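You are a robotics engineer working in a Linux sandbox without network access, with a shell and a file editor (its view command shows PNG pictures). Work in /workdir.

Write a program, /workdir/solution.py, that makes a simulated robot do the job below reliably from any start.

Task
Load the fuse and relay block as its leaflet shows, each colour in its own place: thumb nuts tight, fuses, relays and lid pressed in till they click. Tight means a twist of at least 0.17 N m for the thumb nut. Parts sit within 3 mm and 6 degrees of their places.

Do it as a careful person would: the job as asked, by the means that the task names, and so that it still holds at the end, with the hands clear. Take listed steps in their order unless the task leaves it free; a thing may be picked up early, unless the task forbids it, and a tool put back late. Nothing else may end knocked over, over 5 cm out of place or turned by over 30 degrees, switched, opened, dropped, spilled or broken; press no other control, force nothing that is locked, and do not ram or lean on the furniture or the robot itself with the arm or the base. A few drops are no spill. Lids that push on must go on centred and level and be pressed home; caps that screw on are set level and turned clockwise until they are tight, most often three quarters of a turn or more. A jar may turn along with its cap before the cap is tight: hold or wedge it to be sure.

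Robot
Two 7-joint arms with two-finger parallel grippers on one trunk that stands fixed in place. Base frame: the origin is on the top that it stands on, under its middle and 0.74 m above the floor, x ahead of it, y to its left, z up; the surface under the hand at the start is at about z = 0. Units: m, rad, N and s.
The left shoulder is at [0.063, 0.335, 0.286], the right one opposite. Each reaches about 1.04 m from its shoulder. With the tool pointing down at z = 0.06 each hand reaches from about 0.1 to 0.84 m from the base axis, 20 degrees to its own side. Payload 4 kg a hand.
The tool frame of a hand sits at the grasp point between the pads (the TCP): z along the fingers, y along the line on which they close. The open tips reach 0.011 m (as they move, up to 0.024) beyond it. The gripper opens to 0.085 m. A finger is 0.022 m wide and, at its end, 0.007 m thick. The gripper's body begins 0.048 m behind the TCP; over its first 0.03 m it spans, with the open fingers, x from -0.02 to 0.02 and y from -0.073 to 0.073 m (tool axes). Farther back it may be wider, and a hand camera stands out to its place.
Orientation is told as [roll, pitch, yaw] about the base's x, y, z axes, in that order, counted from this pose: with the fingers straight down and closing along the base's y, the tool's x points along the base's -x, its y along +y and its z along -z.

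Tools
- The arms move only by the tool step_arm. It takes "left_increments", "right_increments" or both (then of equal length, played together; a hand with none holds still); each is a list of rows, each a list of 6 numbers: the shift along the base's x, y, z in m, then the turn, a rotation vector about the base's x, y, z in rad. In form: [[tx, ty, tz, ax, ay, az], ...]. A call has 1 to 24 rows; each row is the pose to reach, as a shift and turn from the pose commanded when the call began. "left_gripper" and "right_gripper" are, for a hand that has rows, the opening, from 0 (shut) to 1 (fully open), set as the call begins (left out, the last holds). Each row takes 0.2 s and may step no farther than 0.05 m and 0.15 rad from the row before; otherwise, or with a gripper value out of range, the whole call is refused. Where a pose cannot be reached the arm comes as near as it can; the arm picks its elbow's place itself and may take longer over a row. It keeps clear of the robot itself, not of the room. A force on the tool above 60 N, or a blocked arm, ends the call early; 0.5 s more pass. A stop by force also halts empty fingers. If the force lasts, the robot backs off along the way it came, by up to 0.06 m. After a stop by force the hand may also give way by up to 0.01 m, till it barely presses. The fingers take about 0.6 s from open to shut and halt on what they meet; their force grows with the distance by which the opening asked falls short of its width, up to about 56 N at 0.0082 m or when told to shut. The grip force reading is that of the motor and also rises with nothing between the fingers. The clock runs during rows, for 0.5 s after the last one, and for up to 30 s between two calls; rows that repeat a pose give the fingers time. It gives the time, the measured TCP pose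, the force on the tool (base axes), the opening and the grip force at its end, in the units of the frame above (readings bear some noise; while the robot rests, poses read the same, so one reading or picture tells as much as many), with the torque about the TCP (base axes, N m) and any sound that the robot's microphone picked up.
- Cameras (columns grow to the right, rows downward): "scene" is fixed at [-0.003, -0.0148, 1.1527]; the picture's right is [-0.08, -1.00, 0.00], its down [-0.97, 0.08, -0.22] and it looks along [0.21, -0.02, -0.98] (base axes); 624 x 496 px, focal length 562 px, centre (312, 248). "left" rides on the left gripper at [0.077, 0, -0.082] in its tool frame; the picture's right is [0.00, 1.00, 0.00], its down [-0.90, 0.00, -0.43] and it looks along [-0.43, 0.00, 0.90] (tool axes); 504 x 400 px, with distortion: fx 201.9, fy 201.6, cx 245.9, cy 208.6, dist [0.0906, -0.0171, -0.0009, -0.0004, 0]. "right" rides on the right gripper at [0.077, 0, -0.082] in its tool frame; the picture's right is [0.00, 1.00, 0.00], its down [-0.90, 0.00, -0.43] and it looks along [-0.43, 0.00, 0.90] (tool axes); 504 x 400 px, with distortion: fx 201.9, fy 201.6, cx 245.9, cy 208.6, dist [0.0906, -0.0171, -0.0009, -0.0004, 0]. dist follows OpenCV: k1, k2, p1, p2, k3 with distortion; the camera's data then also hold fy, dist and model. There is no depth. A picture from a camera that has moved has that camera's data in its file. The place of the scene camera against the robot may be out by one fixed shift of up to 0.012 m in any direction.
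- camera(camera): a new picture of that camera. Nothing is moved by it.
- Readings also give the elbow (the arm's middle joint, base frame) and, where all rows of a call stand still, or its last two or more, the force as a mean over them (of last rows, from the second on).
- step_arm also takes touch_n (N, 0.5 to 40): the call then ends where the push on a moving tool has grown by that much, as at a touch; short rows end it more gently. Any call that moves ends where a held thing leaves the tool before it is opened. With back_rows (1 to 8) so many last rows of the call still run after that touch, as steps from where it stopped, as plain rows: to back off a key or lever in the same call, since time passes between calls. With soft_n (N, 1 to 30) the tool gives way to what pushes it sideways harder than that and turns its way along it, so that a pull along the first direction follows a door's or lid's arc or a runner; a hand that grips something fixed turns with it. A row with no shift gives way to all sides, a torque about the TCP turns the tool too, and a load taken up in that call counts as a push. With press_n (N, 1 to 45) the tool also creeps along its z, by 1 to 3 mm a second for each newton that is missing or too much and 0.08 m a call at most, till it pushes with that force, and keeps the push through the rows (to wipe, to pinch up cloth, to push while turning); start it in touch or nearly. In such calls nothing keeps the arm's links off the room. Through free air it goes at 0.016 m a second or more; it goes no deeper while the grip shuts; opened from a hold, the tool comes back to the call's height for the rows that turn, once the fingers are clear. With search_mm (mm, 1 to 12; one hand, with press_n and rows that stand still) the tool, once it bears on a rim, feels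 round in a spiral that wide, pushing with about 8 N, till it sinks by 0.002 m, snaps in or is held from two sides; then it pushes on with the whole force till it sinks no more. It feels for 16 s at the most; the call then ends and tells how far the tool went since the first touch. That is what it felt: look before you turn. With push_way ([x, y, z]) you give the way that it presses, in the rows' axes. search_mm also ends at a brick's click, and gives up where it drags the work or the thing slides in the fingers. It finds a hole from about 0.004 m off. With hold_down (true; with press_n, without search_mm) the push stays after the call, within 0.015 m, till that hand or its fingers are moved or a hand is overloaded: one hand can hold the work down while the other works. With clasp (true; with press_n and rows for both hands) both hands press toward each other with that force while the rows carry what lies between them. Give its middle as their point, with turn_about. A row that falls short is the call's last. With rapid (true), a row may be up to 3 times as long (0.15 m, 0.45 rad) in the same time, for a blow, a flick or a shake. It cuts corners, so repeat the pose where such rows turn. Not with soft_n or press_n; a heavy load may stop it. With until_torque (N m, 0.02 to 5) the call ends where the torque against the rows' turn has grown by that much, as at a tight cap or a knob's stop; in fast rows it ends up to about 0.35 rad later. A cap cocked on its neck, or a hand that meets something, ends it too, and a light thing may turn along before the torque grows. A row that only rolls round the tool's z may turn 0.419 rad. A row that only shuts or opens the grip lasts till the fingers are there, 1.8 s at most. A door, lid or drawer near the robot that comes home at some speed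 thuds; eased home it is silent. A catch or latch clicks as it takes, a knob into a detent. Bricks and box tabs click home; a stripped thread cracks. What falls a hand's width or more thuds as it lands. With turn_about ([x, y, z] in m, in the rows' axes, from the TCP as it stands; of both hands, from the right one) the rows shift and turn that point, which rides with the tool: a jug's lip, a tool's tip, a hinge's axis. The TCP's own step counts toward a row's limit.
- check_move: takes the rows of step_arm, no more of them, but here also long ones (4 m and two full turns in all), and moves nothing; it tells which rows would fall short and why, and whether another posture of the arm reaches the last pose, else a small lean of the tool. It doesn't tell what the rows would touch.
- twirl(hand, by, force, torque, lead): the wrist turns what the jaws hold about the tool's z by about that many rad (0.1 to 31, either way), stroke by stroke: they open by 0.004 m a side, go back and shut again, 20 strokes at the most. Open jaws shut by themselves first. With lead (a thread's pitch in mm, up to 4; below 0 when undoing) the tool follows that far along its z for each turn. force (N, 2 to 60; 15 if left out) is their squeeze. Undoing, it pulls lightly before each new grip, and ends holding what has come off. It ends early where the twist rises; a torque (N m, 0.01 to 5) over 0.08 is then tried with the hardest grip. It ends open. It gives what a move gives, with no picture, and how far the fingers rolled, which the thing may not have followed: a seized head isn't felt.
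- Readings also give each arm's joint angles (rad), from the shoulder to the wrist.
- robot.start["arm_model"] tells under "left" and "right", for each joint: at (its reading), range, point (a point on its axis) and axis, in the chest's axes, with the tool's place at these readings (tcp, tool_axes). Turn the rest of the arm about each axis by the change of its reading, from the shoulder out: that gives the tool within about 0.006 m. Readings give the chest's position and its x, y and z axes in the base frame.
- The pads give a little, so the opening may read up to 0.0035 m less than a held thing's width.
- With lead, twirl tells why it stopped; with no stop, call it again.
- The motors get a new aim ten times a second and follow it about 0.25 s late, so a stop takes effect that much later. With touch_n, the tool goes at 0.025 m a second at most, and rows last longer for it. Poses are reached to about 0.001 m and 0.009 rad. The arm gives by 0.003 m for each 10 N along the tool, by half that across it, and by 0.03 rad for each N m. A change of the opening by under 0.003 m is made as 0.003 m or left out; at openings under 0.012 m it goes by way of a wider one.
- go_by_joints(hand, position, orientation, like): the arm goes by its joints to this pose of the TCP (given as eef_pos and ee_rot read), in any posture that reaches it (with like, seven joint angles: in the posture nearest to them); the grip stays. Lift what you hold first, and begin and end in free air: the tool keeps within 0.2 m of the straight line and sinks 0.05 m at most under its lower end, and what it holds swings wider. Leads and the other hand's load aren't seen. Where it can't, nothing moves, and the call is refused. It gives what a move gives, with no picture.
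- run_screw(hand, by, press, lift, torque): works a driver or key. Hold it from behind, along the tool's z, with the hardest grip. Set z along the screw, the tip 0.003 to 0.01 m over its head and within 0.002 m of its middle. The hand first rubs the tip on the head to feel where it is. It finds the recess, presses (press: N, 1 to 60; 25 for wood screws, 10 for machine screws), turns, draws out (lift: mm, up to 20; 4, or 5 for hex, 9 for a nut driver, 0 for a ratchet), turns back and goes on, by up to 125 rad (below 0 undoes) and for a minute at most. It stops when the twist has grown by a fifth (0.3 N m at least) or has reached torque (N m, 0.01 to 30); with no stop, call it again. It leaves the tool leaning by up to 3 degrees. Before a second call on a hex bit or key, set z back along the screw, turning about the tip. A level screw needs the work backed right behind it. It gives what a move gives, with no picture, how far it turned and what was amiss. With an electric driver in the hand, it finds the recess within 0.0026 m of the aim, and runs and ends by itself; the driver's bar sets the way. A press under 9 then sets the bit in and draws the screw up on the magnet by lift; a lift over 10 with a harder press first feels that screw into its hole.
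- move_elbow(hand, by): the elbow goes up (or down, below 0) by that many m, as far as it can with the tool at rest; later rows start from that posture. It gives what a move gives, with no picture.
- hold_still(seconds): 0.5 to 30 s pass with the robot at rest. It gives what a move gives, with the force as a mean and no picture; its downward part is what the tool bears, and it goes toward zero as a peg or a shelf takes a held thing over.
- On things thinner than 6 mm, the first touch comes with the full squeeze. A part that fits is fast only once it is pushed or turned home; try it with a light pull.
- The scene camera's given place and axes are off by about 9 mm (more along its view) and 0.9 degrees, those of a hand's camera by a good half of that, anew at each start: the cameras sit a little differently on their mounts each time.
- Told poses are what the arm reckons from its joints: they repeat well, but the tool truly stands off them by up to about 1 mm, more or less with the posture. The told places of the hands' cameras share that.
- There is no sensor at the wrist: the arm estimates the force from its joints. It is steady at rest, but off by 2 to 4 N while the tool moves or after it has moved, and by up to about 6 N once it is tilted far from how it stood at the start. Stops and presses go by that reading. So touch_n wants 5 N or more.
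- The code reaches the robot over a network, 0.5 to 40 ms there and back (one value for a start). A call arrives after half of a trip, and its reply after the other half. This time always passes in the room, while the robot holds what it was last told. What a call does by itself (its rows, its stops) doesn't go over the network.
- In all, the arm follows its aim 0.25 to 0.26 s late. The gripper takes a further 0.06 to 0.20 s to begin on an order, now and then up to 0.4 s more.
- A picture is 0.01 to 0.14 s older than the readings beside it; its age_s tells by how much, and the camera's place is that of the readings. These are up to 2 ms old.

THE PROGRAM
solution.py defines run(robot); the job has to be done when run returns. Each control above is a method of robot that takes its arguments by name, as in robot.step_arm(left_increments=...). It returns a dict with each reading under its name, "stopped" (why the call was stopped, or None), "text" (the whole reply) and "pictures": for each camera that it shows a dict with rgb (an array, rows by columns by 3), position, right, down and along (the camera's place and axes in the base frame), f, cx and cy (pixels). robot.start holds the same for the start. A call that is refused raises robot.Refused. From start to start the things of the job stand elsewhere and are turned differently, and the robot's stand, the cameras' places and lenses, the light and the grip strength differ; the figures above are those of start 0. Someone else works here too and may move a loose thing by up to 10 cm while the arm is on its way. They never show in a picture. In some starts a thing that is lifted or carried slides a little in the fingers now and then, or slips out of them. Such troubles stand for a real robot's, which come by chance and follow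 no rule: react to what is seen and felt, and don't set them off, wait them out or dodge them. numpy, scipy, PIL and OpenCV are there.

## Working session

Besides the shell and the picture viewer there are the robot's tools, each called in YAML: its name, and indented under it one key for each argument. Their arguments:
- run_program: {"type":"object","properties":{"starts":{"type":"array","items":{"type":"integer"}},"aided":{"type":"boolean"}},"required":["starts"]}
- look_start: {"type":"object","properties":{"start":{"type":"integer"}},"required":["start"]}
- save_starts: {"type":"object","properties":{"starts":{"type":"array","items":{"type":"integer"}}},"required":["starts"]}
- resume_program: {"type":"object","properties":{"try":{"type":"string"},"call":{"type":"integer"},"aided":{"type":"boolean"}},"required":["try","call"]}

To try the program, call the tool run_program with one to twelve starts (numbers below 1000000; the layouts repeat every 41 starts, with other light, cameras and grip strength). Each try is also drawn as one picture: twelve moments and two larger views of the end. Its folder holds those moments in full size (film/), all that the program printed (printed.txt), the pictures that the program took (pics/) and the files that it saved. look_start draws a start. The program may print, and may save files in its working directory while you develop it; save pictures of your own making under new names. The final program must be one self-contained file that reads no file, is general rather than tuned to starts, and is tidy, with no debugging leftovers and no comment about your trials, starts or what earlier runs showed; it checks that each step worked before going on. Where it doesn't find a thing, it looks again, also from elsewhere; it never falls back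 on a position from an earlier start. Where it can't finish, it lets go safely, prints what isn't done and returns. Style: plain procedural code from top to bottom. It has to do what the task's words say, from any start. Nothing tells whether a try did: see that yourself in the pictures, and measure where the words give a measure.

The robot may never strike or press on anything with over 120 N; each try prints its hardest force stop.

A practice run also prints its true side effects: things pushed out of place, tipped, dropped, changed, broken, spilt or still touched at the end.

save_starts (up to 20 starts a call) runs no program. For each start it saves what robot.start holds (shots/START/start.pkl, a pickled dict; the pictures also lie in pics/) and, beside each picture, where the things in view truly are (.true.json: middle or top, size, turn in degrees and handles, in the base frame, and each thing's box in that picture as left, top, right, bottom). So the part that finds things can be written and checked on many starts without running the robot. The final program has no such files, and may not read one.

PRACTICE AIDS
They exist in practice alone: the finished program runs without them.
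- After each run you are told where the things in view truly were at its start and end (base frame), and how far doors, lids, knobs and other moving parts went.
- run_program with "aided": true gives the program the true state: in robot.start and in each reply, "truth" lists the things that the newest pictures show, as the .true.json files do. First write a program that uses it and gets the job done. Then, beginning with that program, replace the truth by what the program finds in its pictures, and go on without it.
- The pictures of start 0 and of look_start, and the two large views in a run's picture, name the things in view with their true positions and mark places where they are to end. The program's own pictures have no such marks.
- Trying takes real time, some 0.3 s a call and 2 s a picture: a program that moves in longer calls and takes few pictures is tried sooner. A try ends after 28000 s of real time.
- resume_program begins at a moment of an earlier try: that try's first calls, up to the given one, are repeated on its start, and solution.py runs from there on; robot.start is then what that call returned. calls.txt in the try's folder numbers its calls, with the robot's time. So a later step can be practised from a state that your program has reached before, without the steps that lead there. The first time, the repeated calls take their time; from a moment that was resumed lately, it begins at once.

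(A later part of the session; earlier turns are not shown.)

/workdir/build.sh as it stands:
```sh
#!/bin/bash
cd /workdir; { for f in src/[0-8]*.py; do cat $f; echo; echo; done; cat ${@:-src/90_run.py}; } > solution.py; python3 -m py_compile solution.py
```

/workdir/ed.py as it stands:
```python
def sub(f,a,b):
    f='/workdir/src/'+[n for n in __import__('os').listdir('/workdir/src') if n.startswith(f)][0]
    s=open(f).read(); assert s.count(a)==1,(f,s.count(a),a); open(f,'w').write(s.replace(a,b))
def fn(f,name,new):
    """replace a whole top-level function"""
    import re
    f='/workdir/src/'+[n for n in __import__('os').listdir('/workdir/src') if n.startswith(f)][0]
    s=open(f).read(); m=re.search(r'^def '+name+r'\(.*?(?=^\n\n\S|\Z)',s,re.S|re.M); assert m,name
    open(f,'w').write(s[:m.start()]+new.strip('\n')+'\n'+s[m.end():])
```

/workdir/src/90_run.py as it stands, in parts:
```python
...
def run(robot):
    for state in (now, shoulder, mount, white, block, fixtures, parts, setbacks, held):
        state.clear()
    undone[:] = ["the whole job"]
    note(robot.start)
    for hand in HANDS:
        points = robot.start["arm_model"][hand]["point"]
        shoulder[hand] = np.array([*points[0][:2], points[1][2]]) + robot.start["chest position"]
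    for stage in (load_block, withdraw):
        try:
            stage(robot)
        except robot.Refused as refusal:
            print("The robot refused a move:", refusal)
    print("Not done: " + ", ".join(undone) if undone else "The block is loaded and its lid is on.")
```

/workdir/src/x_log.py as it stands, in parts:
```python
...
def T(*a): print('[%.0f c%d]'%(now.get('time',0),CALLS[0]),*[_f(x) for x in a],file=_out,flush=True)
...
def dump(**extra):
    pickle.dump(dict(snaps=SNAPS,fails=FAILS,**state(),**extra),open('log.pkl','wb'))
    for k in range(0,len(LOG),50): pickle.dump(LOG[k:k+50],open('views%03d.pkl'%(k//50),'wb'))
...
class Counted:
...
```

```bash
cd /workdir && cat src/00_head.py src/10_geometry.py src/20_clearance.py src/30_motion.py
```

```text
"""Loads the fuse and relay block as its leaflet shows.

Both hand cameras are calibrated on the block, the top is surveyed and the leaflet is read.
Then main fuse, thumb nuts, fuses, relays and lid are fitted in the leaflet's order.
A pose is a pair (position, rotation matrix) in the base frame; units are m, rad and N.
"""
import contextlib
import functools
import itertools

import cv2
import numpy as np
from scipy.linalg import block_diag
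from scipy.optimize import least_squares, linear_sum_assignment
from scipy.spatial.transform import Rotation

HANDS = ("left", "right")
OTHER = {"left": "right", "right": "left"}
X, Y, Z = np.eye(3)

# The robot.
TOOL_DOWN = np.diag([-1.0, 1.0, -1.0])
UPPER_ARM, FOREARM, WRIST_TO_TCP = 0.421, 0.314, 0.309
FULL_OPENING = 0.085
CAMERA_IN_TOOL = np.array([0.077, 0.0, -0.082])
CAMERA_AXES = np.array([[0, -0.903, -0.43], [1, 0, 0], [0, -0.43, 0.903]])
POST = [(np.array([-0.017, 0, 0.095]), np.eye(3), np.array([0.095, 0.03, 0.018])),
        (np.zeros(3), np.eye(3), np.array([0.036, 0.036, 0.3]))]
MAST = (0.1 * Z, np.array([-0.15, 0, 0.72]), 0.03)

# The block, in its own frame: origin on the top under its middle, x toward the studs.
DECK_Z, POCKET_RIM_Z, POCKET_FLOOR_Z, PLINTH_Z = 0.0445, 0.0428, 0.037, 0.052
DECK_HALF = (0.077, 0.117)
FUSE_POCKETS = [(x, y) for x in (-0.005, -0.051) for y in (0.101, 0.073, 0.045, 0.017)]
RELAY_POCKETS = [(x, y) for x in (0.049, 0.0, -0.049) for y in (-0.0397, -0.0897)]
POCKETS = ([(x, y, 0.015, 0.0049) for x, y in FUSE_POCKETS]
           + [(x, y, 0.0115, 0.0145) for x, y in RELAY_POCKETS])
STUDS = [(0.0524, 0.077), (0.0524, 0.026)]

FUSE_COLOURS, RELAY_COLOURS = ["red", "yellow", "green", "blue"], ["black", "purple", "teal"]

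# The leaflet's stand.
LEAFLET_WIDTH, LEAFLET_LENGTH, LEAFLET_SLOPE = 0.42, 0.305, np.radians(60)

# Things in their own frames, upright and centred, in mm: layers of one colour (None: the thing's own),
# each made of prisms (middle, half size, number of sides).
SHAPES = {
    "fuse": [(None, [((0, 0, 6.2), (4.5, 14.5, 10.8), 4)]),
             ("steel", [((0, y, -10.8), (0.5, 4, 6.2), 4) for y in (-8, 8)])],
    "relay": [(None, [((0, 0, 6), (11, 14, 13), 4)]),
              ("brass", [((x, y, -13), (0.5, 3.2, 6), 4) for x in (-5.5, 5.5) for y in (-8, 8)])],
    "thumb nut": [(None, [((0, 0, 7), (12.5, 12.5, 5.5), 12)]), ("brass", [((0, 0, -5.5), (8, 8, 7), 8)])],
    "main fuse": [(None, [((0, 0, 0), (14.5, 9.5, 7), 4)]),
                  ("copper", [((x, 0, -6), (9.7, 8.5, 1), 4) for x in (-24.2, 24.2)])],
    "lid": [(None, [((0, 0, -10), (121, 81, 26), 4)]), ("dark", [((0, 0, 26), (7, 35, 10), 4)])],
    "handle": [(None, [((0, 0, 0), (7, 35, 10), 4)])],
    "rack": [(None, [((0, 0, 0), (55, 90, 9), 4)])],
    "leaflet": [(None, [((0, 0, 0), (152, 210, 2), 4)])],
}
PLUGS, PIN_LENGTH = ("fuse", "relay"), 0.012
HANDLE_Z, PROPPED_LID_Z = 0.026, 0.041

QUARTER = np.array([[0, -1.0, 0], [1, 0, 0], [0, 0, 1]])
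ON_ITS_FACE = np.array([[0, 0, -1.0], [0, 1, 0], [1, 0, 0]])
ON_ITS_EDGE = np.array([[1, 0, 0], [0, 0, -1.0], [0, 1, 0]])
UPRIGHT, UPSIDE_DOWN = np.eye(3), np.diag([1.0, -1, -1])
ROLLING = Rotation.from_euler("x", 108, degrees=True).as_matrix()

# The ways in which each kind of thing can lie, the usual one first.
SIDES = {"fuse": np.array([ON_ITS_FACE, ON_ITS_EDGE, UPSIDE_DOWN]),
         "relay": np.array([ON_ITS_FACE, ON_ITS_EDGE, UPSIDE_DOWN, UPRIGHT]),
         "thumb nut": np.array([UPRIGHT, UPSIDE_DOWN, ROLLING.T, ON_ITS_EDGE]),
         "main fuse": np.array([UPRIGHT, UPSIDE_DOWN, ON_ITS_EDGE]),
         "lid": np.array([UPRIGHT]), "rack": np.array([UPRIGHT])}

# The tilts, in degrees, from which a thing that is let go falls upright.
RIGHTS_ITSELF = {"thumb nut": [15], "main fuse": [30, 60, 75]}

# The faces by which each kind can be held, in mm: a frame whose y is the closing line, the faces' middle
# in the thing's frame, and their half size in that frame.
ROUND = [Rotation.from_euler("z", angle, degrees=True).as_matrix() for angle in range(0, 180, 30)]
GRIP_FACES = {
    "fuse": [(UPRIGHT, (0, 0, 6.2), (4.5, 14.5, 10.8)), (QUARTER, (0, 0, 6.2), (14.5, 4.5, 10.8)),
             (ON_ITS_EDGE, (0, 0, 0), (3, 17, 12))],
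    "relay": [(UPRIGHT, (0, 0, 6), (11, 14, 13)), (QUARTER, (0, 0, 6), (14, 11, 13)), (ON_ITS_EDGE, (0, 0, 0), (6, 19, 9))],
    "thumb nut": [(way, (0, 0, 7), (6, 12.3, 5.5)) for way in ROUND] + [(ON_ITS_EDGE, (0, 0, 0), (6, 12.5, 6))],
    "main fuse": [(UPRIGHT, (0, 0, 0), (12, 9.5, 7)), (ON_ITS_EDGE, (0, 0, 0), (12, 7, 9.5))],
    "lid": [(QUARTER, (0, 0, 26), (12, 7, 10))],
}
GRIP_DEPTH = {"thumb nut": -0.001, "main fuse": -0.004, "lid": 0.019}

# Per kind, the heights of its middle: where the fingers let go of it in the block, and when it is home.
LET_GO_Z = {"fuse": 0.046, "relay": 0.051, "thumb nut": 0.0735, "main fuse": 0.059, "lid": 0.0735}
ENTRY = {"fuse": 0.0155, "relay": 0.0125, "thumb nut": 0.002, "main fuse": 0.0105, "lid": 0.007}
HOME_Z = {"fuse": 0.042, "relay": 0.046, "thumb nut": 0.0665, "main fuse": 0.059, "lid": 0.0723}

# Colours: hue and its spread in degrees, and the saturation that counts as full.
HUES = {"red": (2, 9, 0.6), "orange": (24, 5, 0.65), "wood": (33, 7, 0.3), "yellow": (53, 9, 0.7),
        "green": (129, 16, 0.48), "teal": (180, 16, 0.55), "blue": (222, 16, 0.55), "purple": (271, 18, 0.35)}

HOVER = 0.04
POOR_GRIP, FAINT = -3.5, 0.12
NUT_TORQUE, NUT_PITCH_MM = 0.25, 1.25
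SEARCH_HEIGHTS = {"rack": (0.018,), "lid": (0.05,)}

RANDOM = np.random.default_rng(1)

now = {}        # the newest readings
shoulder = {}   # per hand, where its shoulder is
mount = {}      # per hand, how its camera sits off its told place: shift and turn
white = {}      # per camera, the gains that make the block's deck neutral
block = {}      # per hand, the block's pose as that hand finds it
fixtures = {}   # by name, the boxes of things that are in the way
parts = []      # the job's things
undone = []     # the steps that are still to do
setbacks = []   # hands and tool poses that have failed for the thing being fitted
held = {}       # per hand, the part in it, its pose in the tool frame and the width held
# ---------------------------------------------------------------- geometry

def turn(vector):
    return Rotation.from_rotvec(vector).as_matrix()


def turn_of(matrix):
    return Rotation.from_matrix(matrix).as_rotvec()


def length(vector):
    return np.linalg.norm(vector, axis=-1)


def unit(vector):
    return vector / np.maximum(length(vector), 1e-12)[..., None]


def wrap(angle):
    return (angle + np.pi) % (2 * np.pi) - np.pi


def about_z(angle):
    return turn(np.multiply.outer(angle, Z))


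def chain(a, b):
    """The pose b, given in the frame a. Either may be an array of poses."""
    return a[0] + np.einsum("...ij,...j->...i", a[1], b[0]), a[1] @ b[1]


def invert(pose):
    back = np.swapaxes(pose[1], -1, -2)
    return -np.einsum("...ij,...j->...i", back, pose[0]), back


def place(pose, points):
    return pose[0][..., None, :] + points @ np.swapaxes(pose[1], -1, -2)


def shifted(pose, shift):
    return pose[0] + shift, pose[1]


def pick_out(poses, index):
    return poses[0][index], poses[1][index]


def gap_between(a, b):
    return length(a[0] - b[0]), length(turn_of(a[1] @ np.swapaxes(b[1], -1, -2)))


def corners(half):
    return np.array(list(itertools.product((-1, 1), repeat=3))) * half


def box(pose, middle, half):
    return pose[0] + pose[1] @ np.array(middle, float), pose[1], np.array(half, float)


def box_distance(points, a_box):
    beyond = np.abs((points - a_box[0]) @ a_box[1]) - a_box[2]
    return length(np.maximum(beyond, 0)) + np.minimum(beyond.max(-1), 0)


def rod_distance(points, rod):
    start, end, radius = rod
    along = np.clip((points - start) @ (end - start) / ((end - start) @ (end - start)), 0, 1)
    return length(points - start - along[..., None] * (end - start)) - radius


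def crosses(start, end, a_box):
    """Whether the lines from start to end pass through the box."""
    a, b = (start - a_box[0]) @ a_box[1], (end - a_box[0]) @ a_box[1]
    way = np.where(b == a, 1e-12, b - a)
    enter, leave = (-np.sign(way) * a_box[2] - a) / way, (np.sign(way) * a_box[2] - a) / way
    return np.maximum(enter.max(-1), 0) < np.minimum(leave.min(-1), 1)


def combinations(*lists):
    return [grid.ravel() for grid in np.meshgrid(*lists)]
# ---------------------------------------------------------------- reach and clearance

def tool_pose(hand):
    rotation = Rotation.from_euler("xyz", now[hand + "_ee_rot"]).as_matrix() @ TOOL_DOWN
    return np.array(now[hand + "_eef_pos"], float), rotation


def opening(hand):
    return now[hand + "_gripper_width"]


def tip_reach(width):
    """How far the fingertips stand beyond the TCP: they swing forward as they shut."""
    return np.sqrt(0.0575 ** 2 - (width / 2 - 0.0057) ** 2) - 0.033


@functools.cache
def hand_balls(width):
    """The hand as balls (x, y, z, radius) in the tool frame; the radii hold a margin."""
    tip, balls = tip_reach(width), []
    for side in (-1, 1):
        for back in np.linspace(0, 0.036, 7):
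            for out in (0, 0.0075 + back / 7):
                balls += [(x, side * (width / 2 + out), tip - back, 0)
                          for x in np.linspace(-0.011, 0.011, 4)]
        joints = np.array([(width / 2 + 0.007, tip - 0.046), (width / 2 + 0.024, tip - 0.053),
                           (0.054 + width / 7, -0.075), (0.035, -0.085)])
        for start, end, count in zip(joints, joints[1:], (2, 4, 2)):
            for y, z in np.linspace(start, end, count, endpoint=False):
                balls += [(x, side * y, z, 0.010) for x in (-0.0115, 0.0115)]
    balls += [(0, y, -0.071, 0.024) for y in (-0.02, 0, 0.02)]
    balls += [(0, 0, z, 0.045) for z in np.arange(-0.115, -0.28, -0.03)]
    balls += [(-0.046, y, z, 0.017) for y in (-0.009, 0.009) for z in (-0.094, -0.113)]
    balls += [(0.081, 0, -0.098, 0.025), (0.055, 0, -0.118, 0.015), (0, 0, -WRIST_TO_TCP, 0.07)]
    balls += [(0.056, y, -0.158, 0.028) for y in (-0.026, 0, 0.026)]
    return np.array(balls)


def robot_rods(hand):
    """What of the robot a hand has to keep off: the arms' feet, the post and, if the hand is named, the other arm."""
    rods = [(shoulder[h] * [1, 1, 0], shoulder[h] * [1, 1, 0.5], 0.053) for h in HANDS]
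    rods += [(shoulder[h] * [1, 1, 0.6], shoulder[h], 0.068) for h in HANDS]
    rods += [(-0.05 * Z, 0.025 * Z, 0.052), MAST]
    if hand:
        tcp, rotation = tool_pose(OTHER[hand])
        elbow, wrist = np.array(now[OTHER[hand] + "_elbow"]), tcp - WRIST_TO_TCP * rotation[:, 2]
        rods += [(shoulder[OTHER[hand]], elbow, 0.08), (elbow, wrist, 0.08), (wrist, tcp, 0.11)]
    return rods


def clearances(hand, poses, balls, boxes, floor=0.0):
    """For the top, each box and each piece of the robot: its least distance from the balls at each tool pose,
    good up to 0.03 m."""
    points = place(poses, balls[:, :3])
    low, high = points.min(0) - balls[:, 3:] - 0.031, points.max(0) + balls[:, 3:] + 0.031
    shapes = [(a_box, box_distance) for a_box in boxes + POST] + [(rod, rod_distance) for rod in robot_rods(hand)]
    least = np.ones((len(shapes) + 1, len(points)))
    least[-1] = (points[..., 2] - floor - balls[:, 3]).min(-1)
    for k, (shape, distance) in enumerate(shapes):
        ends = place(shape, corners(shape[2])) if distance is box_distance else np.add.outer(
            [-shape[2], shape[2]], np.array(shape[:2])).reshape(4, 3)
        near = ((ends.max(0) > low) & (ends.min(0) < high)).all(1)
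        if near.any():
            least[k] = (distance(points[:, near], shape) - balls[near, 3]).min(-1)
    return least


def clearance(hand, poses, balls, boxes, floor=0.0):
    return clearances(hand, poses, balls, boxes, floor).min(0)


def obstacles(without=None):
    return ([a_box for group in fixtures.values() for a_box in group]
            + [a_box for part in parts if part["pose"] and part is not without for a_box in part_boxes(part)])


def arm_terms(hand, poses):
    """Tool poses as the arm has them: the wrist's bearing, distance and height from the
    arm's foot, the tool's lean (two numbers) and its twist, 0 with the camera outward."""
    wrist = poses[0] - WRIST_TO_TCP * poses[1][..., 2] - shoulder[hand] * [1, 1, 0]
    bearing = np.arctan2(wrist[..., 1], wrist[..., 0])
    rotation = about_z(-bearing) @ poses[1]
    axis = np.cross(-Z, rotation[..., 2])
    lean = unit(axis) * np.arctan2(length(axis), -rotation[..., 2, 2])[..., None]
    upright = turn(-lean) @ rotation
    twist = np.arctan2(upright[..., 1, 0], upright[..., 0, 0])
    return np.stack([bearing, length(wrist[..., :2]), wrist[..., 2], lean[..., 0], lean[..., 1], twist], -1)


def poses_of_terms(hand, terms):
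    lean = turn(np.concatenate([terms[..., 3:5], 0 * terms[..., :1]], -1))
    rotation = about_z(terms[..., 0]) @ lean @ about_z(terms[..., 5] + np.pi) @ TOOL_DOWN
    wrist = np.stack([terms[..., 1] * np.cos(terms[..., 0]), terms[..., 1] * np.sin(terms[..., 0]),
                      terms[..., 2]], -1) + shoulder[hand] * [1, 1, 0]
    return wrist + WRIST_TO_TCP * rotation[..., 2], rotation


def strain(hand, poses):
    """How awkward each pose is for the arm: 0 is easy, and infinite is out of reach."""
    terms = arm_terms(hand, poses)
    bearing, out, rise = terms[..., 0], terms[..., 1], terms[..., 2] - shoulder[hand][2]
    span = np.hypot(out, rise)
    inner = np.arccos(np.clip((FOREARM ** 2 + span ** 2 - UPPER_ARM ** 2) / (2 * FOREARM * span), -1, 1))
    slope = np.arctan2(rise, out) - inner
    forearm = np.stack([np.cos(slope) * np.cos(bearing), np.cos(slope) * np.sin(bearing), np.sin(slope)], -1)
    bend = np.arccos(np.clip((forearm * poses[1][..., 2]).sum(-1), -1, 1))
    upper = np.arctan2(out - FOREARM * np.cos(slope), rise - FOREARM * np.sin(slope))
    elbow = shoulder[hand] + UPPER_ARM * (about_z(bearing) @ turn(np.multiply.outer(upper, Y)) @ Z)
    cost = (np.maximum(0.29 - out, 0) * 20 + np.maximum(span - 0.66, 0) * 15 + np.maximum(bend - 1.65, 0) * 3
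            + np.maximum(0.25 - bend, 0) * 2 + np.maximum(np.abs(terms[..., 5]) - 2.5, 0)
            + np.maximum(np.abs(bearing) - 1.3, 0) * 2 + np.maximum(0.2 - upper, 0) * 2
            + np.maximum(0.24 - rod_distance(elbow, MAST), 0) * 12)
    for name, (position, rotation) in setbacks:
        alike = (length(poses[0] - position) < 0.02) & ((poses[1] * rotation).sum((-1, -2)) > 2.9)
        cost = cost + 1.2 * (name == hand) * alike
    inward = bearing * (-1 if hand == "left" else 1)
    behind_post = (inward > 1.45) & (out * np.sin(inward) > 0.17)
    return np.where((out > 0.254) & (span < 0.718) & (bend < 1.97) & (np.abs(bearing) < 2.2) & ~behind_post,
                    cost, np.inf)
# ---------------------------------------------------------------- motion

def note(reply):
    sound = reply["text"].partition("heard:")[2].partition("\n")[0]
    now.update(reply, snapped=now.get("snapped") or "snap" in sound or "click" in sound)
    return reply


def rows_for(start, poses):
    """Poses as rows: shifts and turns from the start, the turns running on past half a circle."""
    turns, last = turn_of(poses[1] @ start[1].T), np.zeros(3)
    for k, vector in enumerate(turns):
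        turns[k] = last = min((vector + n * 2 * np.pi * unit(vector) for n in (-1, 0, 1)),
                              key=lambda option: length(option - last))
    return np.hstack([poses[0] - start[0], turns])


def straight(start, end, count=None):
    shift, angle = gap_between(start, end)
    count = count or int(max(shift / 0.008, angle / 0.03)) + 1
    share = np.arange(1, count + 1)[:, None] / count
    return start[0] + share * (end[0] - start[0]), turn(share * turn_of(end[1] @ start[1].T)) @ start[1]


def joined(*paths):
    return np.concatenate([path[0] for path in paths]), np.concatenate([path[1] for path in paths])


def step(robot, hand, rows, width=None, **options):
    options[hand + "_increments"] = np.asarray(rows, float).tolist()
    if width is not None:
        options[hand + "_gripper"] = float(np.clip(width / FULL_OPENING, 0, 1))
    return note(robot.step_arm(**options))


def follow(robot, hand, path, width=None, pace=0.045, **options):
    """Plays a finely divided path in as few rows as the pace allows. Tells why it stopped, if it did."""
    while len(path[0]):
        fine = rows_for(tool_pose(hand), path)
        rows, last, k = [], np.zeros(6), 0
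        while k < len(fine) and len(rows) < 24 and length(last[3:]) < 2.6:
            excess = np.maximum(length(fine[k:, :3] - last[:3]) / pace, length(fine[k:, 3:] - last[3:]) / 0.145)
            if excess[0] > 1:
                last = last + (fine[k] - last) / (excess[0] + 0.01)
            else:
                k += int(np.argmax(excess > 1)) or len(excess)
                last = fine[k - 1]
            rows.append(last)
        reply = step(robot, hand, rows, width, **options)
        if reply["stopped"]:
            return reply["stopped"]
        path = pick_out(path, slice(k, None))
    return None


def go_straight(robot, hand, pose, width=None, pace=0.045, **options):
    start = tool_pose(hand)
    shift, angle = gap_between(start, pose)
    count = int(max(shift / pace, angle / 0.145) * 1.02) + 1
    return follow(robot, hand, straight(start, pose, count), width, pace, **options)


def set_fingers(robot, hand, width, rows=1):
    return step(robot, hand, np.zeros((rows, 6)), width)


def carried_balls(hand, width):
    balls = hand_balls(width)
    if hand in held:
        outline = place(held[hand]["pose"], part_outline(held[hand]["part"]["kind"]))
        balls = np.vstack([balls, np.pad(outline, ((0, 0), (0, 1)))])
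    return balls


def detours():
    """Ways round things, the plainest first: the margin to keep, a height, a bulge outward, and sidesteps at both ends."""
    plain = sorted(itertools.product((0, 0.09, 0.11, 0.13, 0.16, 0.19, 0.25, 0.33, 0.4), (0, -0.03, 0.08, -0.08, 0.18)),
                   key=lambda option: option[0] + 2 * abs(option[1]))
    for height, bulge in plain:
        yield 0.022, height, bulge, np.zeros((2, 3))
    for margin in np.geomspace(0.022, 0.006, 120):
        yield margin, *plain[RANDOM.integers(len(plain))], RANDOM.normal(0, 0.035, (2, 3)) * [1, 1, 0]


def routes(hand, goal, width):
    """Yields clear paths to the goal, each with its pace: up, round the arm's own foot, and down."""
    start, balls, boxes = tool_pose(hand), carried_balls(hand, width), obstacles()
    joints = now[hand + "_joint angles"]
    wound = (joints[4] + joints[6]) * (-1 if hand == "left" else 1)
    both = np.array([start[0], goal[0]]), np.array([start[1], goal[1]])
    ends, easy = clearances(hand, both, balls, boxes), np.isfinite(strain(hand, both)).all()
    first, last = arm_terms(hand, both)
    twist = wound + wrap(first[5] - wound)
    twists = [t for t in last[5] + np.array([-2 * np.pi, 0, 2 * np.pi]) if abs(t) < 4.0]

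    def clear_paths(end_twist):
        for margin, height, bulge, sidesteps in detours():
            up, over = (shifted(pose, side + max(height - pose[0][2], 0) * Z) for pose, side in zip((start, goal), sidesteps))
            a, b = arm_terms(hand, up), arm_terms(hand, over)
            a[5], b[5] = twist + wrap(a[5] - twist), end_twist + wrap(b[5] - end_twist)
            share = np.linspace(0, 1, int(np.abs((b - a) * [40, 80, 80, 30, 30, 25]).max() + 200 * abs(bulge)) + 2)[1:]
            terms = a + share[:, None] * (b - a)
            terms[:, 1] = np.maximum(terms[:, 1] + bulge * np.sin(np.pi * share), min(a[1], b[1], 0.26))
            path = joined(straight(start, up), poses_of_terms(hand, terms), straight(over, goal))
            if easy and margin > 0.012 and not np.isfinite(strain(hand, path)).all():
                continue
            from_ends = ends[:, None] + 0.1 * np.abs(path[0][:, None] - both[0]).sum(-1)
            wanted = np.minimum(margin, from_ends.min(-1) - 0.002)
            if (clearances(hand, path, balls, boxes) > np.maximum(wanted.min(0), np.minimum(wanted, 0.002))).all():
                yield path, 2 * margin

    ways = [clear_paths(t) for t in sorted(twists, key=lambda t: abs(t - twist) + 6 * max(abs(t) - 2.9, 0))]
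    for way in ways * 3:
        yield from itertools.islice(way, 1)


def arm_can_follow(robot, hand, path):
    rows = rows_for(tool_pose(hand), path)
    keep = np.unique(np.linspace(len(rows) - 1, 0, 24, endpoint=False).round().astype(int))
    try:
        reply = robot.check_move(**{hand + "_increments": rows[keep].tolist()})
    except robot.Refused:
        return False
    return not any("fall short" in name for name in reply)


def find_route(robot, hand, goal, width, then=None):
    """A route to the goal that the arm can follow, and go on from to the pose 'then'."""
    for path, pace in routes(hand, goal, width):
        if arm_can_follow(robot, hand, joined(path, straight(goal, then)) if then else path):
            return path, pace
    return None


def rest_pose(hand):
    return poses_of_terms(hand, np.array([0.8 if hand == "left" else -0.8, 0.41, 0.64, 0, 0, 0]))


def unwind(robot, hand):
    """Lifts the hand, and sets the arm straight by its joints: elbow up, camera outward."""
    terms = arm_terms(hand, tool_pose(hand))
    terms[:5] = np.clip(terms[0], -1.2, 1.2), 0.41, 0.66, 0, 0
    for path, pace in routes(hand, poses_of_terms(hand, terms), opening(hand)):
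        follow(robot, hand, path, pace=pace)
        break
    if tool_pose(hand)[0][2] < 0.2:
        go_straight(robot, hand, shifted(tool_pose(hand), 0.15 * Z))
    for bearing, out_and_up in itertools.product((terms[0], terms[0] / 2, 0), ((0.41, 0.66), (0.33, 0.7), (0.46, 0.72))):
        position, rotation = poses_of_terms(hand, np.array([bearing, *out_and_up, 0, 0, 0]))
        like = [bearing * (-1 if hand == "left" else 1), 0.25, 0, 1.4, 0, 1.5, 0]
        with contextlib.suppress(robot.Refused):
            note(robot.go_by_joints(hand=hand, position=position.tolist(), like=like,
                                    orientation=Rotation.from_matrix(rotation @ TOOL_DOWN).as_euler("xyz").tolist()))
            return
    note(robot.move_elbow(hand=hand, by=0.3))


def contorted(hand):
    joints = np.abs(now[hand + "_joint angles"])
    return joints[2] > 0.9 or joints[4] > 1.3


def travel(robot, hand, goal, width=None, then=None):
    """Takes the hand to the goal through free air. Tells whether it got there."""
    wide = opening(hand) if width is None else max(width, opening(hand))
    route = find_route(robot, hand, goal, wide, then)
    if route is None and contorted(hand):
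        unwind(robot, hand)
        route = find_route(robot, hand, goal, wide, then)
    if route and not follow(robot, hand, route[0], width, route[1]):
        if rod_distance(np.array(now[hand + "_elbow"]), MAST) < 0.13:
            note(robot.move_elbow(hand=hand, by=0.15))
        shift, angle = gap_between(tool_pose(hand), goal)
        if shift > 0.003 or angle > 0.03:
            go_straight(robot, hand, goal)
            shift, angle = gap_between(tool_pose(hand), goal)
        if shift < 0.004 and angle < 0.04:
            return True
    setbacks.append((hand, then or goal))
    return False


def reach_out(robot, hand, goal, width=None, then=None):
    """Travels with one hand, once the other is out of the way."""
    park(robot, OTHER[hand])
    return travel(robot, hand, goal, width, then)


def park(robot, hand):
    if gap_between(tool_pose(hand), rest_pose(hand))[0] > 0.01:
        if not travel(robot, hand, rest_pose(hand)) or contorted(hand):
            unwind(robot, hand)
            travel(robot, hand, rest_pose(hand))
```

```bash
cd /workdir && cat src/70_handling.py src/80_fitting.py
```

```text
# ---------------------------------------------------------------- taking things and setting them down

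def lose(part, near, dropped=False):
    part.update(pose=None, near=near, dropped=dropped or part["dropped"], laid_out=False)


def hard_to_read(part):
    """Whether a thing leans or lies on something, so that its pose is less sure."""
    position, rotation = part["pose"]
    if part["kind"] == "lid":
        return position[2] > PROPPED_LID_Z
    return support_at(position) >= DECK_Z or np.abs(rotation[2]).max() < 0.97


def close_ups(robot, target, count, distances=(0.19, 0.25)):
    """Pictures of a place from nearby, from ways that differ."""
    circle = np.radians(np.arange(0, 360, 30)) + RANDOM.uniform(0, 0.5)
    bearing, elevation, spin, distance = combinations(circle, np.radians([50, 65, 80]), [0, np.pi], distances)
    candidates = looking_at(target, distance, bearing, elevation, spin)
    points = plane((target, np.eye(3)), 0.04, 0.04, 0.02).reshape(-1, 3)
    poses = {hand: free_for_looking(hand, candidates) for hand in HANDS}
    quality = {hand: np.sqrt(sight_quality(poses[hand], points) + 1e-4).mean(1) / (1 + strain(hand, poses[hand]))
               for hand in HANDS if len(poses[hand][0])}
    if not quality:
        return []
    hand, views = max(quality, key=lambda name: np.sort(quality[name])[-12:].sum()), []
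    ways = unit(chain(poses[hand], (CAMERA_IN_TOOL, CAMERA_AXES))[0] - target)
    for _ in range(count + 2):
        k = int(quality[hand].argmax())
        quality[hand] *= ramp(length(ways - ways[k]), 0, 0.8)
        if len(views) < count and reach_out(robot, hand, pick_out(poses[hand], k), FULL_OPENING):
            views.append(snap(robot, hand))
    return views


def look_closer(robot, part):
    pose, _, fill = fit_thing(part, close_ups(robot, part["pose"][0], 3), part["pose"][0])
    if fill > 0.3:
        part["pose"] = pose
    elif fill < -0.1:
        lose(part, part["pose"][0])


def look_for(robot, part):
    """Looks for a thing that isn't where it was: close by, and then all over the top."""
    heights = SEARCH_HEIGHTS.get(part["kind"], (0.009, 0.02, 0.03, 0.054))
    near, unsure = part.pop("near", None), part["dropped"]
    if near is not None and part["kind"] == "lid":
        views = close_ups(robot, near * [1, 1, 0] + 0.08 * Z, 5, (0.27, 0.32))
        propped = lid_by_handle(part, views, near)
        if propped and propped[0][2] > PROPPED_LID_Z:
            part["pose"] = propped
        else:
            search([part], views, near, (0.28, 0.28), heights)
    elif near is not None:
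        near = near * [1, 1, 0] + (support_at(near) + 0.015) * Z
        search([part], close_ups(robot, near, 3), near, (0.17, 0.17), heights)
    if not part["pose"]:
        for hand in HANDS:
            park(robot, hand)
        middle, unsure = block["left"][0] + 0.025 * X, True
        search([part], survey(robot, middle, (0.36, 0.66), 0.006), middle, (0.39, 0.59), heights, FAINT)
    if part["pose"] and unsure and part["kind"] != "lid":
        look_closer(robot, part)


def still_there(part, view):
    """Checks a thing's pose in a close view, and improves it. A poor view doesn't count against a
    thing that has been looked for once and found in the same place."""
    pose, fill = refit(part, view, part["pose"])
    if part["kind"] == "lid" and hard_to_read(part) and fill > 0.04:
        return True
    if part["kind"] in PLUGS:
        end_for_end, other_fill = refit(part, view, chain(pose, (PIN_LENGTH * Z, UPSIDE_DOWN)))
        if other_fill > max(fill + 0.12, 0.45):
            part["pose"] = end_for_end
            return False
    shift, angle = gap_between(pose, part["pose"])
    doubted = part.pop("doubted", None)
    if fill > 0.04 and shift < 0.005 + spread_for(part["kind"])[0] / 20 and angle < 0.25:
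        part["pose"] = pose
    elif doubted is None or length(doubted - part["pose"][0]) > 0.005:
        part["doubted"] = part["pose"][0]
        lose(part, part["pose"][0])
    return part["pose"] is not None


def rise(robot, hand, height, width=None):
    return go_straight(robot, hand, shifted(tool_pose(hand), height * Z), width, pace=0.02)


def lower(robot, hand, goal, pace=0.003):
    """Lowers the hand to the goal, or till it touches something. Gives how far it stayed above the goal."""
    go_straight(robot, hand, goal, pace=pace, touch_n=7)
    return tool_pose(hand)[0][2] - goal[0][2]


def still_held(robot, hand):
    """Checks the grip. If the thing is gone, it is marked as lost and the hand is drawn up."""
    if -0.0045 < opening(hand) - held[hand]["width"] < 0.004:
        return True
    lose(held.pop(hand)["part"], tool_pose(hand)[0], dropped=True)
    rise(robot, hand, HOVER, opening(hand) + 0.015)
    return False


def take(robot, part, plan):
    """Goes over a thing, looks at it again, and lifts it. Tells whether it is in the hand."""
    hand, wide, goal = plan["hand"], plan["width"] + 2 * plan["gap"], tools_for(part["pose"], plan)
    if not reach_out(robot, hand, shifted(goal, HOVER * Z), wide, goal) or not still_there(part, snap(robot, hand)):
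        return False
    goal = tools_for(part["pose"], plan)
    setbacks.append((hand, goal))
    if room((goal[0][None], goal[1][None]), wide, obstacles(part))[0] < -0.001:
        return False
    go_straight(robot, hand, shifted(goal, HOVER * Z))
    if lower(robot, hand, goal) > 0.003:
        rise(robot, hand, HOVER)
        lose(part, part["pose"][0])
        return False
    if now["stopped"]:
        rise(robot, hand, 0.001)
    set_fingers(robot, hand, 0)
    position, rotation = invert((plan["position"], plan["rotation"]))
    position = position + (goal[0] - tool_pose(hand)[0]) @ goal[1] * [1, 0, 1]
    held[hand] = {"part": part, "pose": (position, rotation), "width": plan["width"],
                  "lay": plan["spot"][1] if "spot" in plan else part["pose"][1]}
    part.update(dropped=hard_to_read(part), pose=None, laid_out=False)
    if not still_held(robot, hand):
        return False
    if go_straight(robot, hand, shifted(tool_pose(hand), 0.012 * Z), pace=0.004, touch_n=25) and still_held(robot, hand):
        let_go(robot, hand, plan["gap"])
        lose(part, part["pose"][0], dropped=True)
    if hand in held:
        rise(robot, hand, HOVER - 0.012)
        if still_held(robot, hand):
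            setbacks.pop()
    return hand in held


def carry(robot, hand, goal, height):
    """Takes the held thing to so high over the tool pose given. Tells whether it got there."""
    there = travel(robot, hand, shifted(goal, height * Z), None, goal)
    return still_held(robot, hand) and there


def let_go(robot, hand, gap):
    """Opens the fingers and draws them up; the thing is taken to be where the hand had it."""
    entry = held.pop(hand)
    entry["part"]["pose"] = chain(tool_pose(hand), entry["pose"])
    set_fingers(robot, hand, opening(hand) + 2 * gap)
    rise(robot, hand, HOVER)


def set_down(robot, hand, spot):
    """Lays the held thing on the top and sees how it has come to lie. Tells whether the hand is empty."""
    part, goal = held[hand]["part"], chain(spot, invert(held[hand]["pose"]))
    if not carry(robot, hand, goal, HOVER):
        return hand not in held
    lower(robot, hand, shifted(goal, 0.0003 * Z))
    let_go(robot, hand, 0.006)
    part["dropped"] |= length(spot[1][2] * [0, 1, 1] if part["kind"] in PLUGS else spot[1][2, :2]) > 0.1
    part["pose"] = spot
    if part["dropped"]:
        lose(part, spot[0])
    else:
        still_there(part, snap(robot, hand))
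    part["laid_out"] = True
    return True


def put_aside(robot, hand):
    """Lays the held thing on a free spot, turned as near to its usual way as the grip allows."""
    entry = held[hand]
    part, grip = entry["part"], dict(zip(("position", "rotation"), invert(entry["pose"])))
    points = bare_spots(part)
    spot, yaws = combinations(np.arange(len(points)), np.arange(12) * np.pi / 6)
    poses = resting(part["kind"], points[spot, 0], points[spot, 1], about_z(yaws) @ entry["lay"])
    tools = tools_for(poses, grip)
    cost = strain(hand, tools) + 3 * length(poses[0] - tool_pose(hand)[0]) + tightness(room(tools, entry["width"] + 0.012, obstacles()))
    for k in np.argsort(cost)[:40:8]:
        if hand in held:
            set_down(robot, hand, pick_out(poses, k))
    if hand in held:
        lower(robot, hand, shifted(tool_pose(hand), -tool_pose(hand)[0][2] * Z))
        let_go(robot, hand, 0.006)
        lose(part, part["pose"][0], dropped=True)


def lay_out(robot, part, seat):
    """Moves a thing to where it can be taken for fitting; where the grip would be awkward, it is first
    pushed clear. Tells whether there was a way to try."""
    plan = staging_plan(part, seat)
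    if not plan:
        return False
    awkward = plan["gap"] < 0.008 or (plan["endwise"] and part["kind"] == "fuse") or part["tries"] > 6
    if awkward and part["tries"] % 3 and support_at(part["pose"][0]) < DECK_Z and nudge(robot, part):
        return True
    if take(robot, part, plan) and not set_down(robot, plan["hand"], plan["spot"]):
        put_aside(robot, plan["hand"])
    return True


def nudge(robot, part):
    """Pushes a thing that no grip can take toward open space. Tells whether there was a way to try."""
    plan = nudge_plan(part)
    if plan:
        hand, start, stroke = plan
        if reach_out(robot, hand, shifted(start, HOVER * Z), 0.0, start):
            if lower(robot, hand, start) < 0.002:
                go_straight(robot, hand, shifted(start, stroke), pace=0.003, touch_n=9)
            way = tool_pose(hand)[0] - start[0]
            go_straight(robot, hand, shifted(tool_pose(hand), -0.003 * unit(stroke)))
            rise(robot, hand, HOVER)
            lose(part, part["pose"][0] + way, dropped=True)
            setbacks.append((hand, start))
    return bool(plan)
# ---------------------------------------------------------------- fitting things into the block

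def seat_pose(frame, place_in_block, height, flip=0.0):
    x, y, yaw = place_in_block
    return chain(frame, (np.array([x, y, height]), about_z(yaw + flip)))


def push(robot, hand, home):
    """Presses down ever harder, giving way sideways so that nothing jams, till something has
    snapped in with the tool at the height given. Tells whether it has."""
    for force in (15, 24, 32, 39, 45, None):
        if force:
            step(robot, hand, np.zeros((10, 6)), press_n=force, soft_n=2)
        else:
            step(robot, hand, np.outer(np.arange(1, 4) * -0.001, [0, 0, 1, 0, 0, 0]))
        proud = tool_pose(hand)[0][2] - home
        if now["snapped"] and abs(proud) < 0.003:
            return True
        if now["stopped"] or proud < -0.003:
            break
    return False


def ease_off(robot, hand):
    """Takes the push off the tool."""
    for _ in range(4):
        force = now[hand + "_contact_force"][2]
        if force > 5:
            step(robot, hand, [[0, 0, force / 3200, 0, 0, 0]])


def press_in(robot, hand, part, home):
    """Presses a fuse or relay that stands in its pocket home with the shut fingertips, if need be
    with the other hand too. Tells whether it has snapped in."""
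    top = home[0] + (part_outline(part["kind"])[:, 2].max() + tip_reach(0) - 0.001) * Z
    for hand in (hand, OTHER[hand], hand):
        tools = np.array([top] * 2), home[1] @ about_z(np.array([0, np.pi])) @ TOOL_DOWN
        cost = strain(hand, tools) + 0.2 * length(turn_of(tools[1] @ tool_pose(hand)[1].T))
        goal = pick_out(tools, cost.argmin())
        if np.isfinite(cost.min()) and reach_out(robot, hand, shifted(goal, 0.03 * Z), 0.0, goal):
            proud = lower(robot, hand, shifted(goal, -0.004 * Z)) - 0.004
            stands = now["stopped"] and (-0.002 if now["snapped"] else 0.002) < proud < 0.011
            done = stands and push(robot, hand, top[2])
            ease_off(robot, hand)
            rise(robot, hand, 0.03)
            if done or not stands:
                return bool(done)
    return False


def tighten(robot, hand, height):
    """Runs the held thumb nut down its stud till, after two turns or more, the twist has twice risen to the torque
    asked. Each round begins at this height, which keeps the fingertips off the main fuse. Tells whether it is tight."""
    start, wide = tool_pose(hand)[0] * [1, 1, 0] + height * Z, held[hand]["width"] + 0.012
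    rolled = stops = misses = 0
    for _ in range(12):
        rolled += note(robot.twirl(hand=hand, by=12, force=15, torque=NUT_TORQUE, lead=NUT_PITCH_MM)).get("fingers rolled", 0)
        stops = stops + 1 if rolled > 4 * np.pi and "rose to the torque" in (now["stopped"] or "") else 0
        misses = misses + 1 if opening(hand) < 0.012 else 0
        if stops == 2 or misses == 3:
            break
        if misses:
            set_fingers(robot, hand, wide)
        lower(robot, hand, (start, tool_pose(hand)[1]))
    return stops == 2


def feel_way_in(robot, hand, goal):
    """Lowers the held thing into its place, feeling round where it bears on a rim. Pins are pushed on
    into their contacts, and a nut is let centre itself on its stud. Tells whether the thing is in."""
    kind = held[hand]["part"]["kind"]

    def short():
        return tool_pose(hand)[0][2] - goal[0][2]

    def settle():
        if kind == "thumb nut":
            step(robot, hand, np.zeros((6, 6)), press_n=7, soft_n=2)
        elif kind in PLUGS and 0.0015 < short() < 0.008:
            go_straight(robot, hand, shifted(tool_pose(hand), -(short() + 0.004) * Z), pace=0.0015, touch_n=13)

    if lower(robot, hand, shifted(goal, (ENTRY[kind] + 0.006) * Z)) > 0.002:
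        return False
    lower(robot, hand, goal, 0.0015)
    settle()
    if short() > (0.0022 if kind == "thumb nut" else 0.003):
        step(robot, hand, np.zeros((2, 6)), press_n=9, search_mm=4, push_way=[0, 0, -1])
        settle()
    return short() < 0.0035


def set_in(robot, hand, place_in_block, flip):
    """Takes the held thing to its place in the block and makes it fast there. Tells whether it is."""
    part = held[hand]["part"]
    kind = part["kind"]
    home = seat_pose(block[hand], place_in_block, HOME_Z[kind], flip)
    pressed = chain(home, invert(held[hand]["pose"]))
    goal, height = shifted(pressed, (LET_GO_Z[kind] - HOME_Z[kind]) * Z), HOVER + (0.02 if kind == "lid" else 0)
    if not carry(robot, hand, goal, height):
        return False
    now["snapped"] = False
    if not feel_way_in(robot, hand, goal):
        setbacks.append((hand, goal))
        ease_off(robot, hand)
        rise(robot, hand, height)
        still_held(robot, hand)
        return False
    if not still_held(robot, hand):
        return False
    done = kind != "lid" or push(robot, hand, pressed[0][2])
    ease_off(robot, hand)
    if kind == "thumb nut":
        done = tighten(robot, hand, goal[0][2])
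    let_go(robot, hand, 0.0035)
    if kind in PLUGS:
        done = press_in(robot, hand, part, home)
    if done:
        part.update(pose=home, done=True)
    else:
        lose(part, home[0], dropped=True)
    return done


def fit_one(robot, kind, colour, place_in_block):
    """Fits a thing of this kind and colour at this place. Tells whether it is fast there."""
    seat = seat_pose(block["left"], place_in_block, LET_GO_Z[kind])
    good = grips(kind)["value"].max() - (4.2 if kind == "fuse" else 2.2)
    setbacks.clear()
    for _ in range(40):
        loose = [part for part in parts if (part["kind"], part["colour"]) == (kind, colour) and not part["done"]]
        for part in loose:
            if not part["pose"] and ("near" in part or not any(other["pose"] for other in loose)):
                look_for(robot, part)
        options = [(part, direct_plans(part, seat)) for part in loose if part["pose"]]
        if not options:
            continue
        part, plans = max(options, key=lambda option: (option[1][0]["value"] if option[1] else -9) - option[0]["tries"]
                          + 20 * (option[0]["laid_out"] or option[0]["dropped"]))
        part["tries"] += 1
        if part["tries"] == 1 and kind != "lid" and may_lean(part, part["pose"]):
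            look_closer(robot, part)
            continue
        if hard_to_read(part):
            plans = []
        if (not plans or plans[0]["value"] < good - 1.5 * part["laid_out"]) and lay_out(robot, part, seat):
            continue
        if not plans:
            if not nudge(robot, part):
                make_room(robot, part)
        elif take(robot, part, plans[0]):
            if set_in(robot, plans[0]["hand"], place_in_block, plans[0]["turn"]):
                return True
            if plans[0]["hand"] in held:
                put_aside(robot, plans[0]["hand"])
    return False


def make_room(robot, part):
    """Moves the nearest loose neighbour of a thing that can't be got at; without one, the thing is seen afresh."""
    others = [other for other in parts if other is not part and other["pose"] and not other["done"]
              and other["kind"] != "rack" and length(other["pose"][0] - part["pose"][0]) < 0.06 + spread_for(other["kind"])[0]]
    for other in sorted(others, key=lambda other: length(other["pose"][0] - part["pose"][0])):
        if lay_out(robot, other, seat_pose(block["left"], (0, 0, 0), LET_GO_Z[other["kind"]] + 0.06)):
            return
    lose(part, part["pose"][0])
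```

```bash
cd /workdir && python3 - <<'E'
from ed import *
sub('90','''        except robot.Refused as refusal:
            print("The robot refused a move:", refusal)''','''        except Exception as trouble:
            print(f"Gave up on {stage.__name__}: {trouble!r}")''')
E
cat > src/x_run.py <<'E'
def _traced(f):
    @functools.wraps(f)
    def g(robot):
        try: return f(robot)
        except Exception: T(traceback.format_exc()); print('CRASH'); raise
    return g
load_block,withdraw=_traced(load_block),_traced(withdraw)
_run=run
def run(robot):
    t=time.process_time()
    _run(Counted(robot))
    T('cpu',time.process_time()-t); dump()
E
tail -16 src/90_run.py; ./build.sh src/90_run.py src/x_log.py src/x_run.py && echo built; df -h /workdir | tail -1; du -sh runs
```

```text
def run(robot):
    for state in (now, shoulder, mount, white, block, fixtures, parts, setbacks, held):
        state.clear()
    undone[:] = ["the whole job"]
    note(robot.start)
    for hand in HANDS:
        points = robot.start["arm_model"][hand]["point"]
        shoulder[hand] = np.array([*points[0][:2], points[1][2]]) + robot.start["chest position"]
    for stage in (load_block, withdraw):
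        try:
            stage(robot)
        except Exception as trouble:
            print(f"Gave up on {stage.__name__}: {trouble!r}")
    print("Not done: " + ", ".join(undone) if undone else "The block is loaded and its lid is on.")
built
/dev/vda        252G  2.3G   79G   3% /
738M	runs
```

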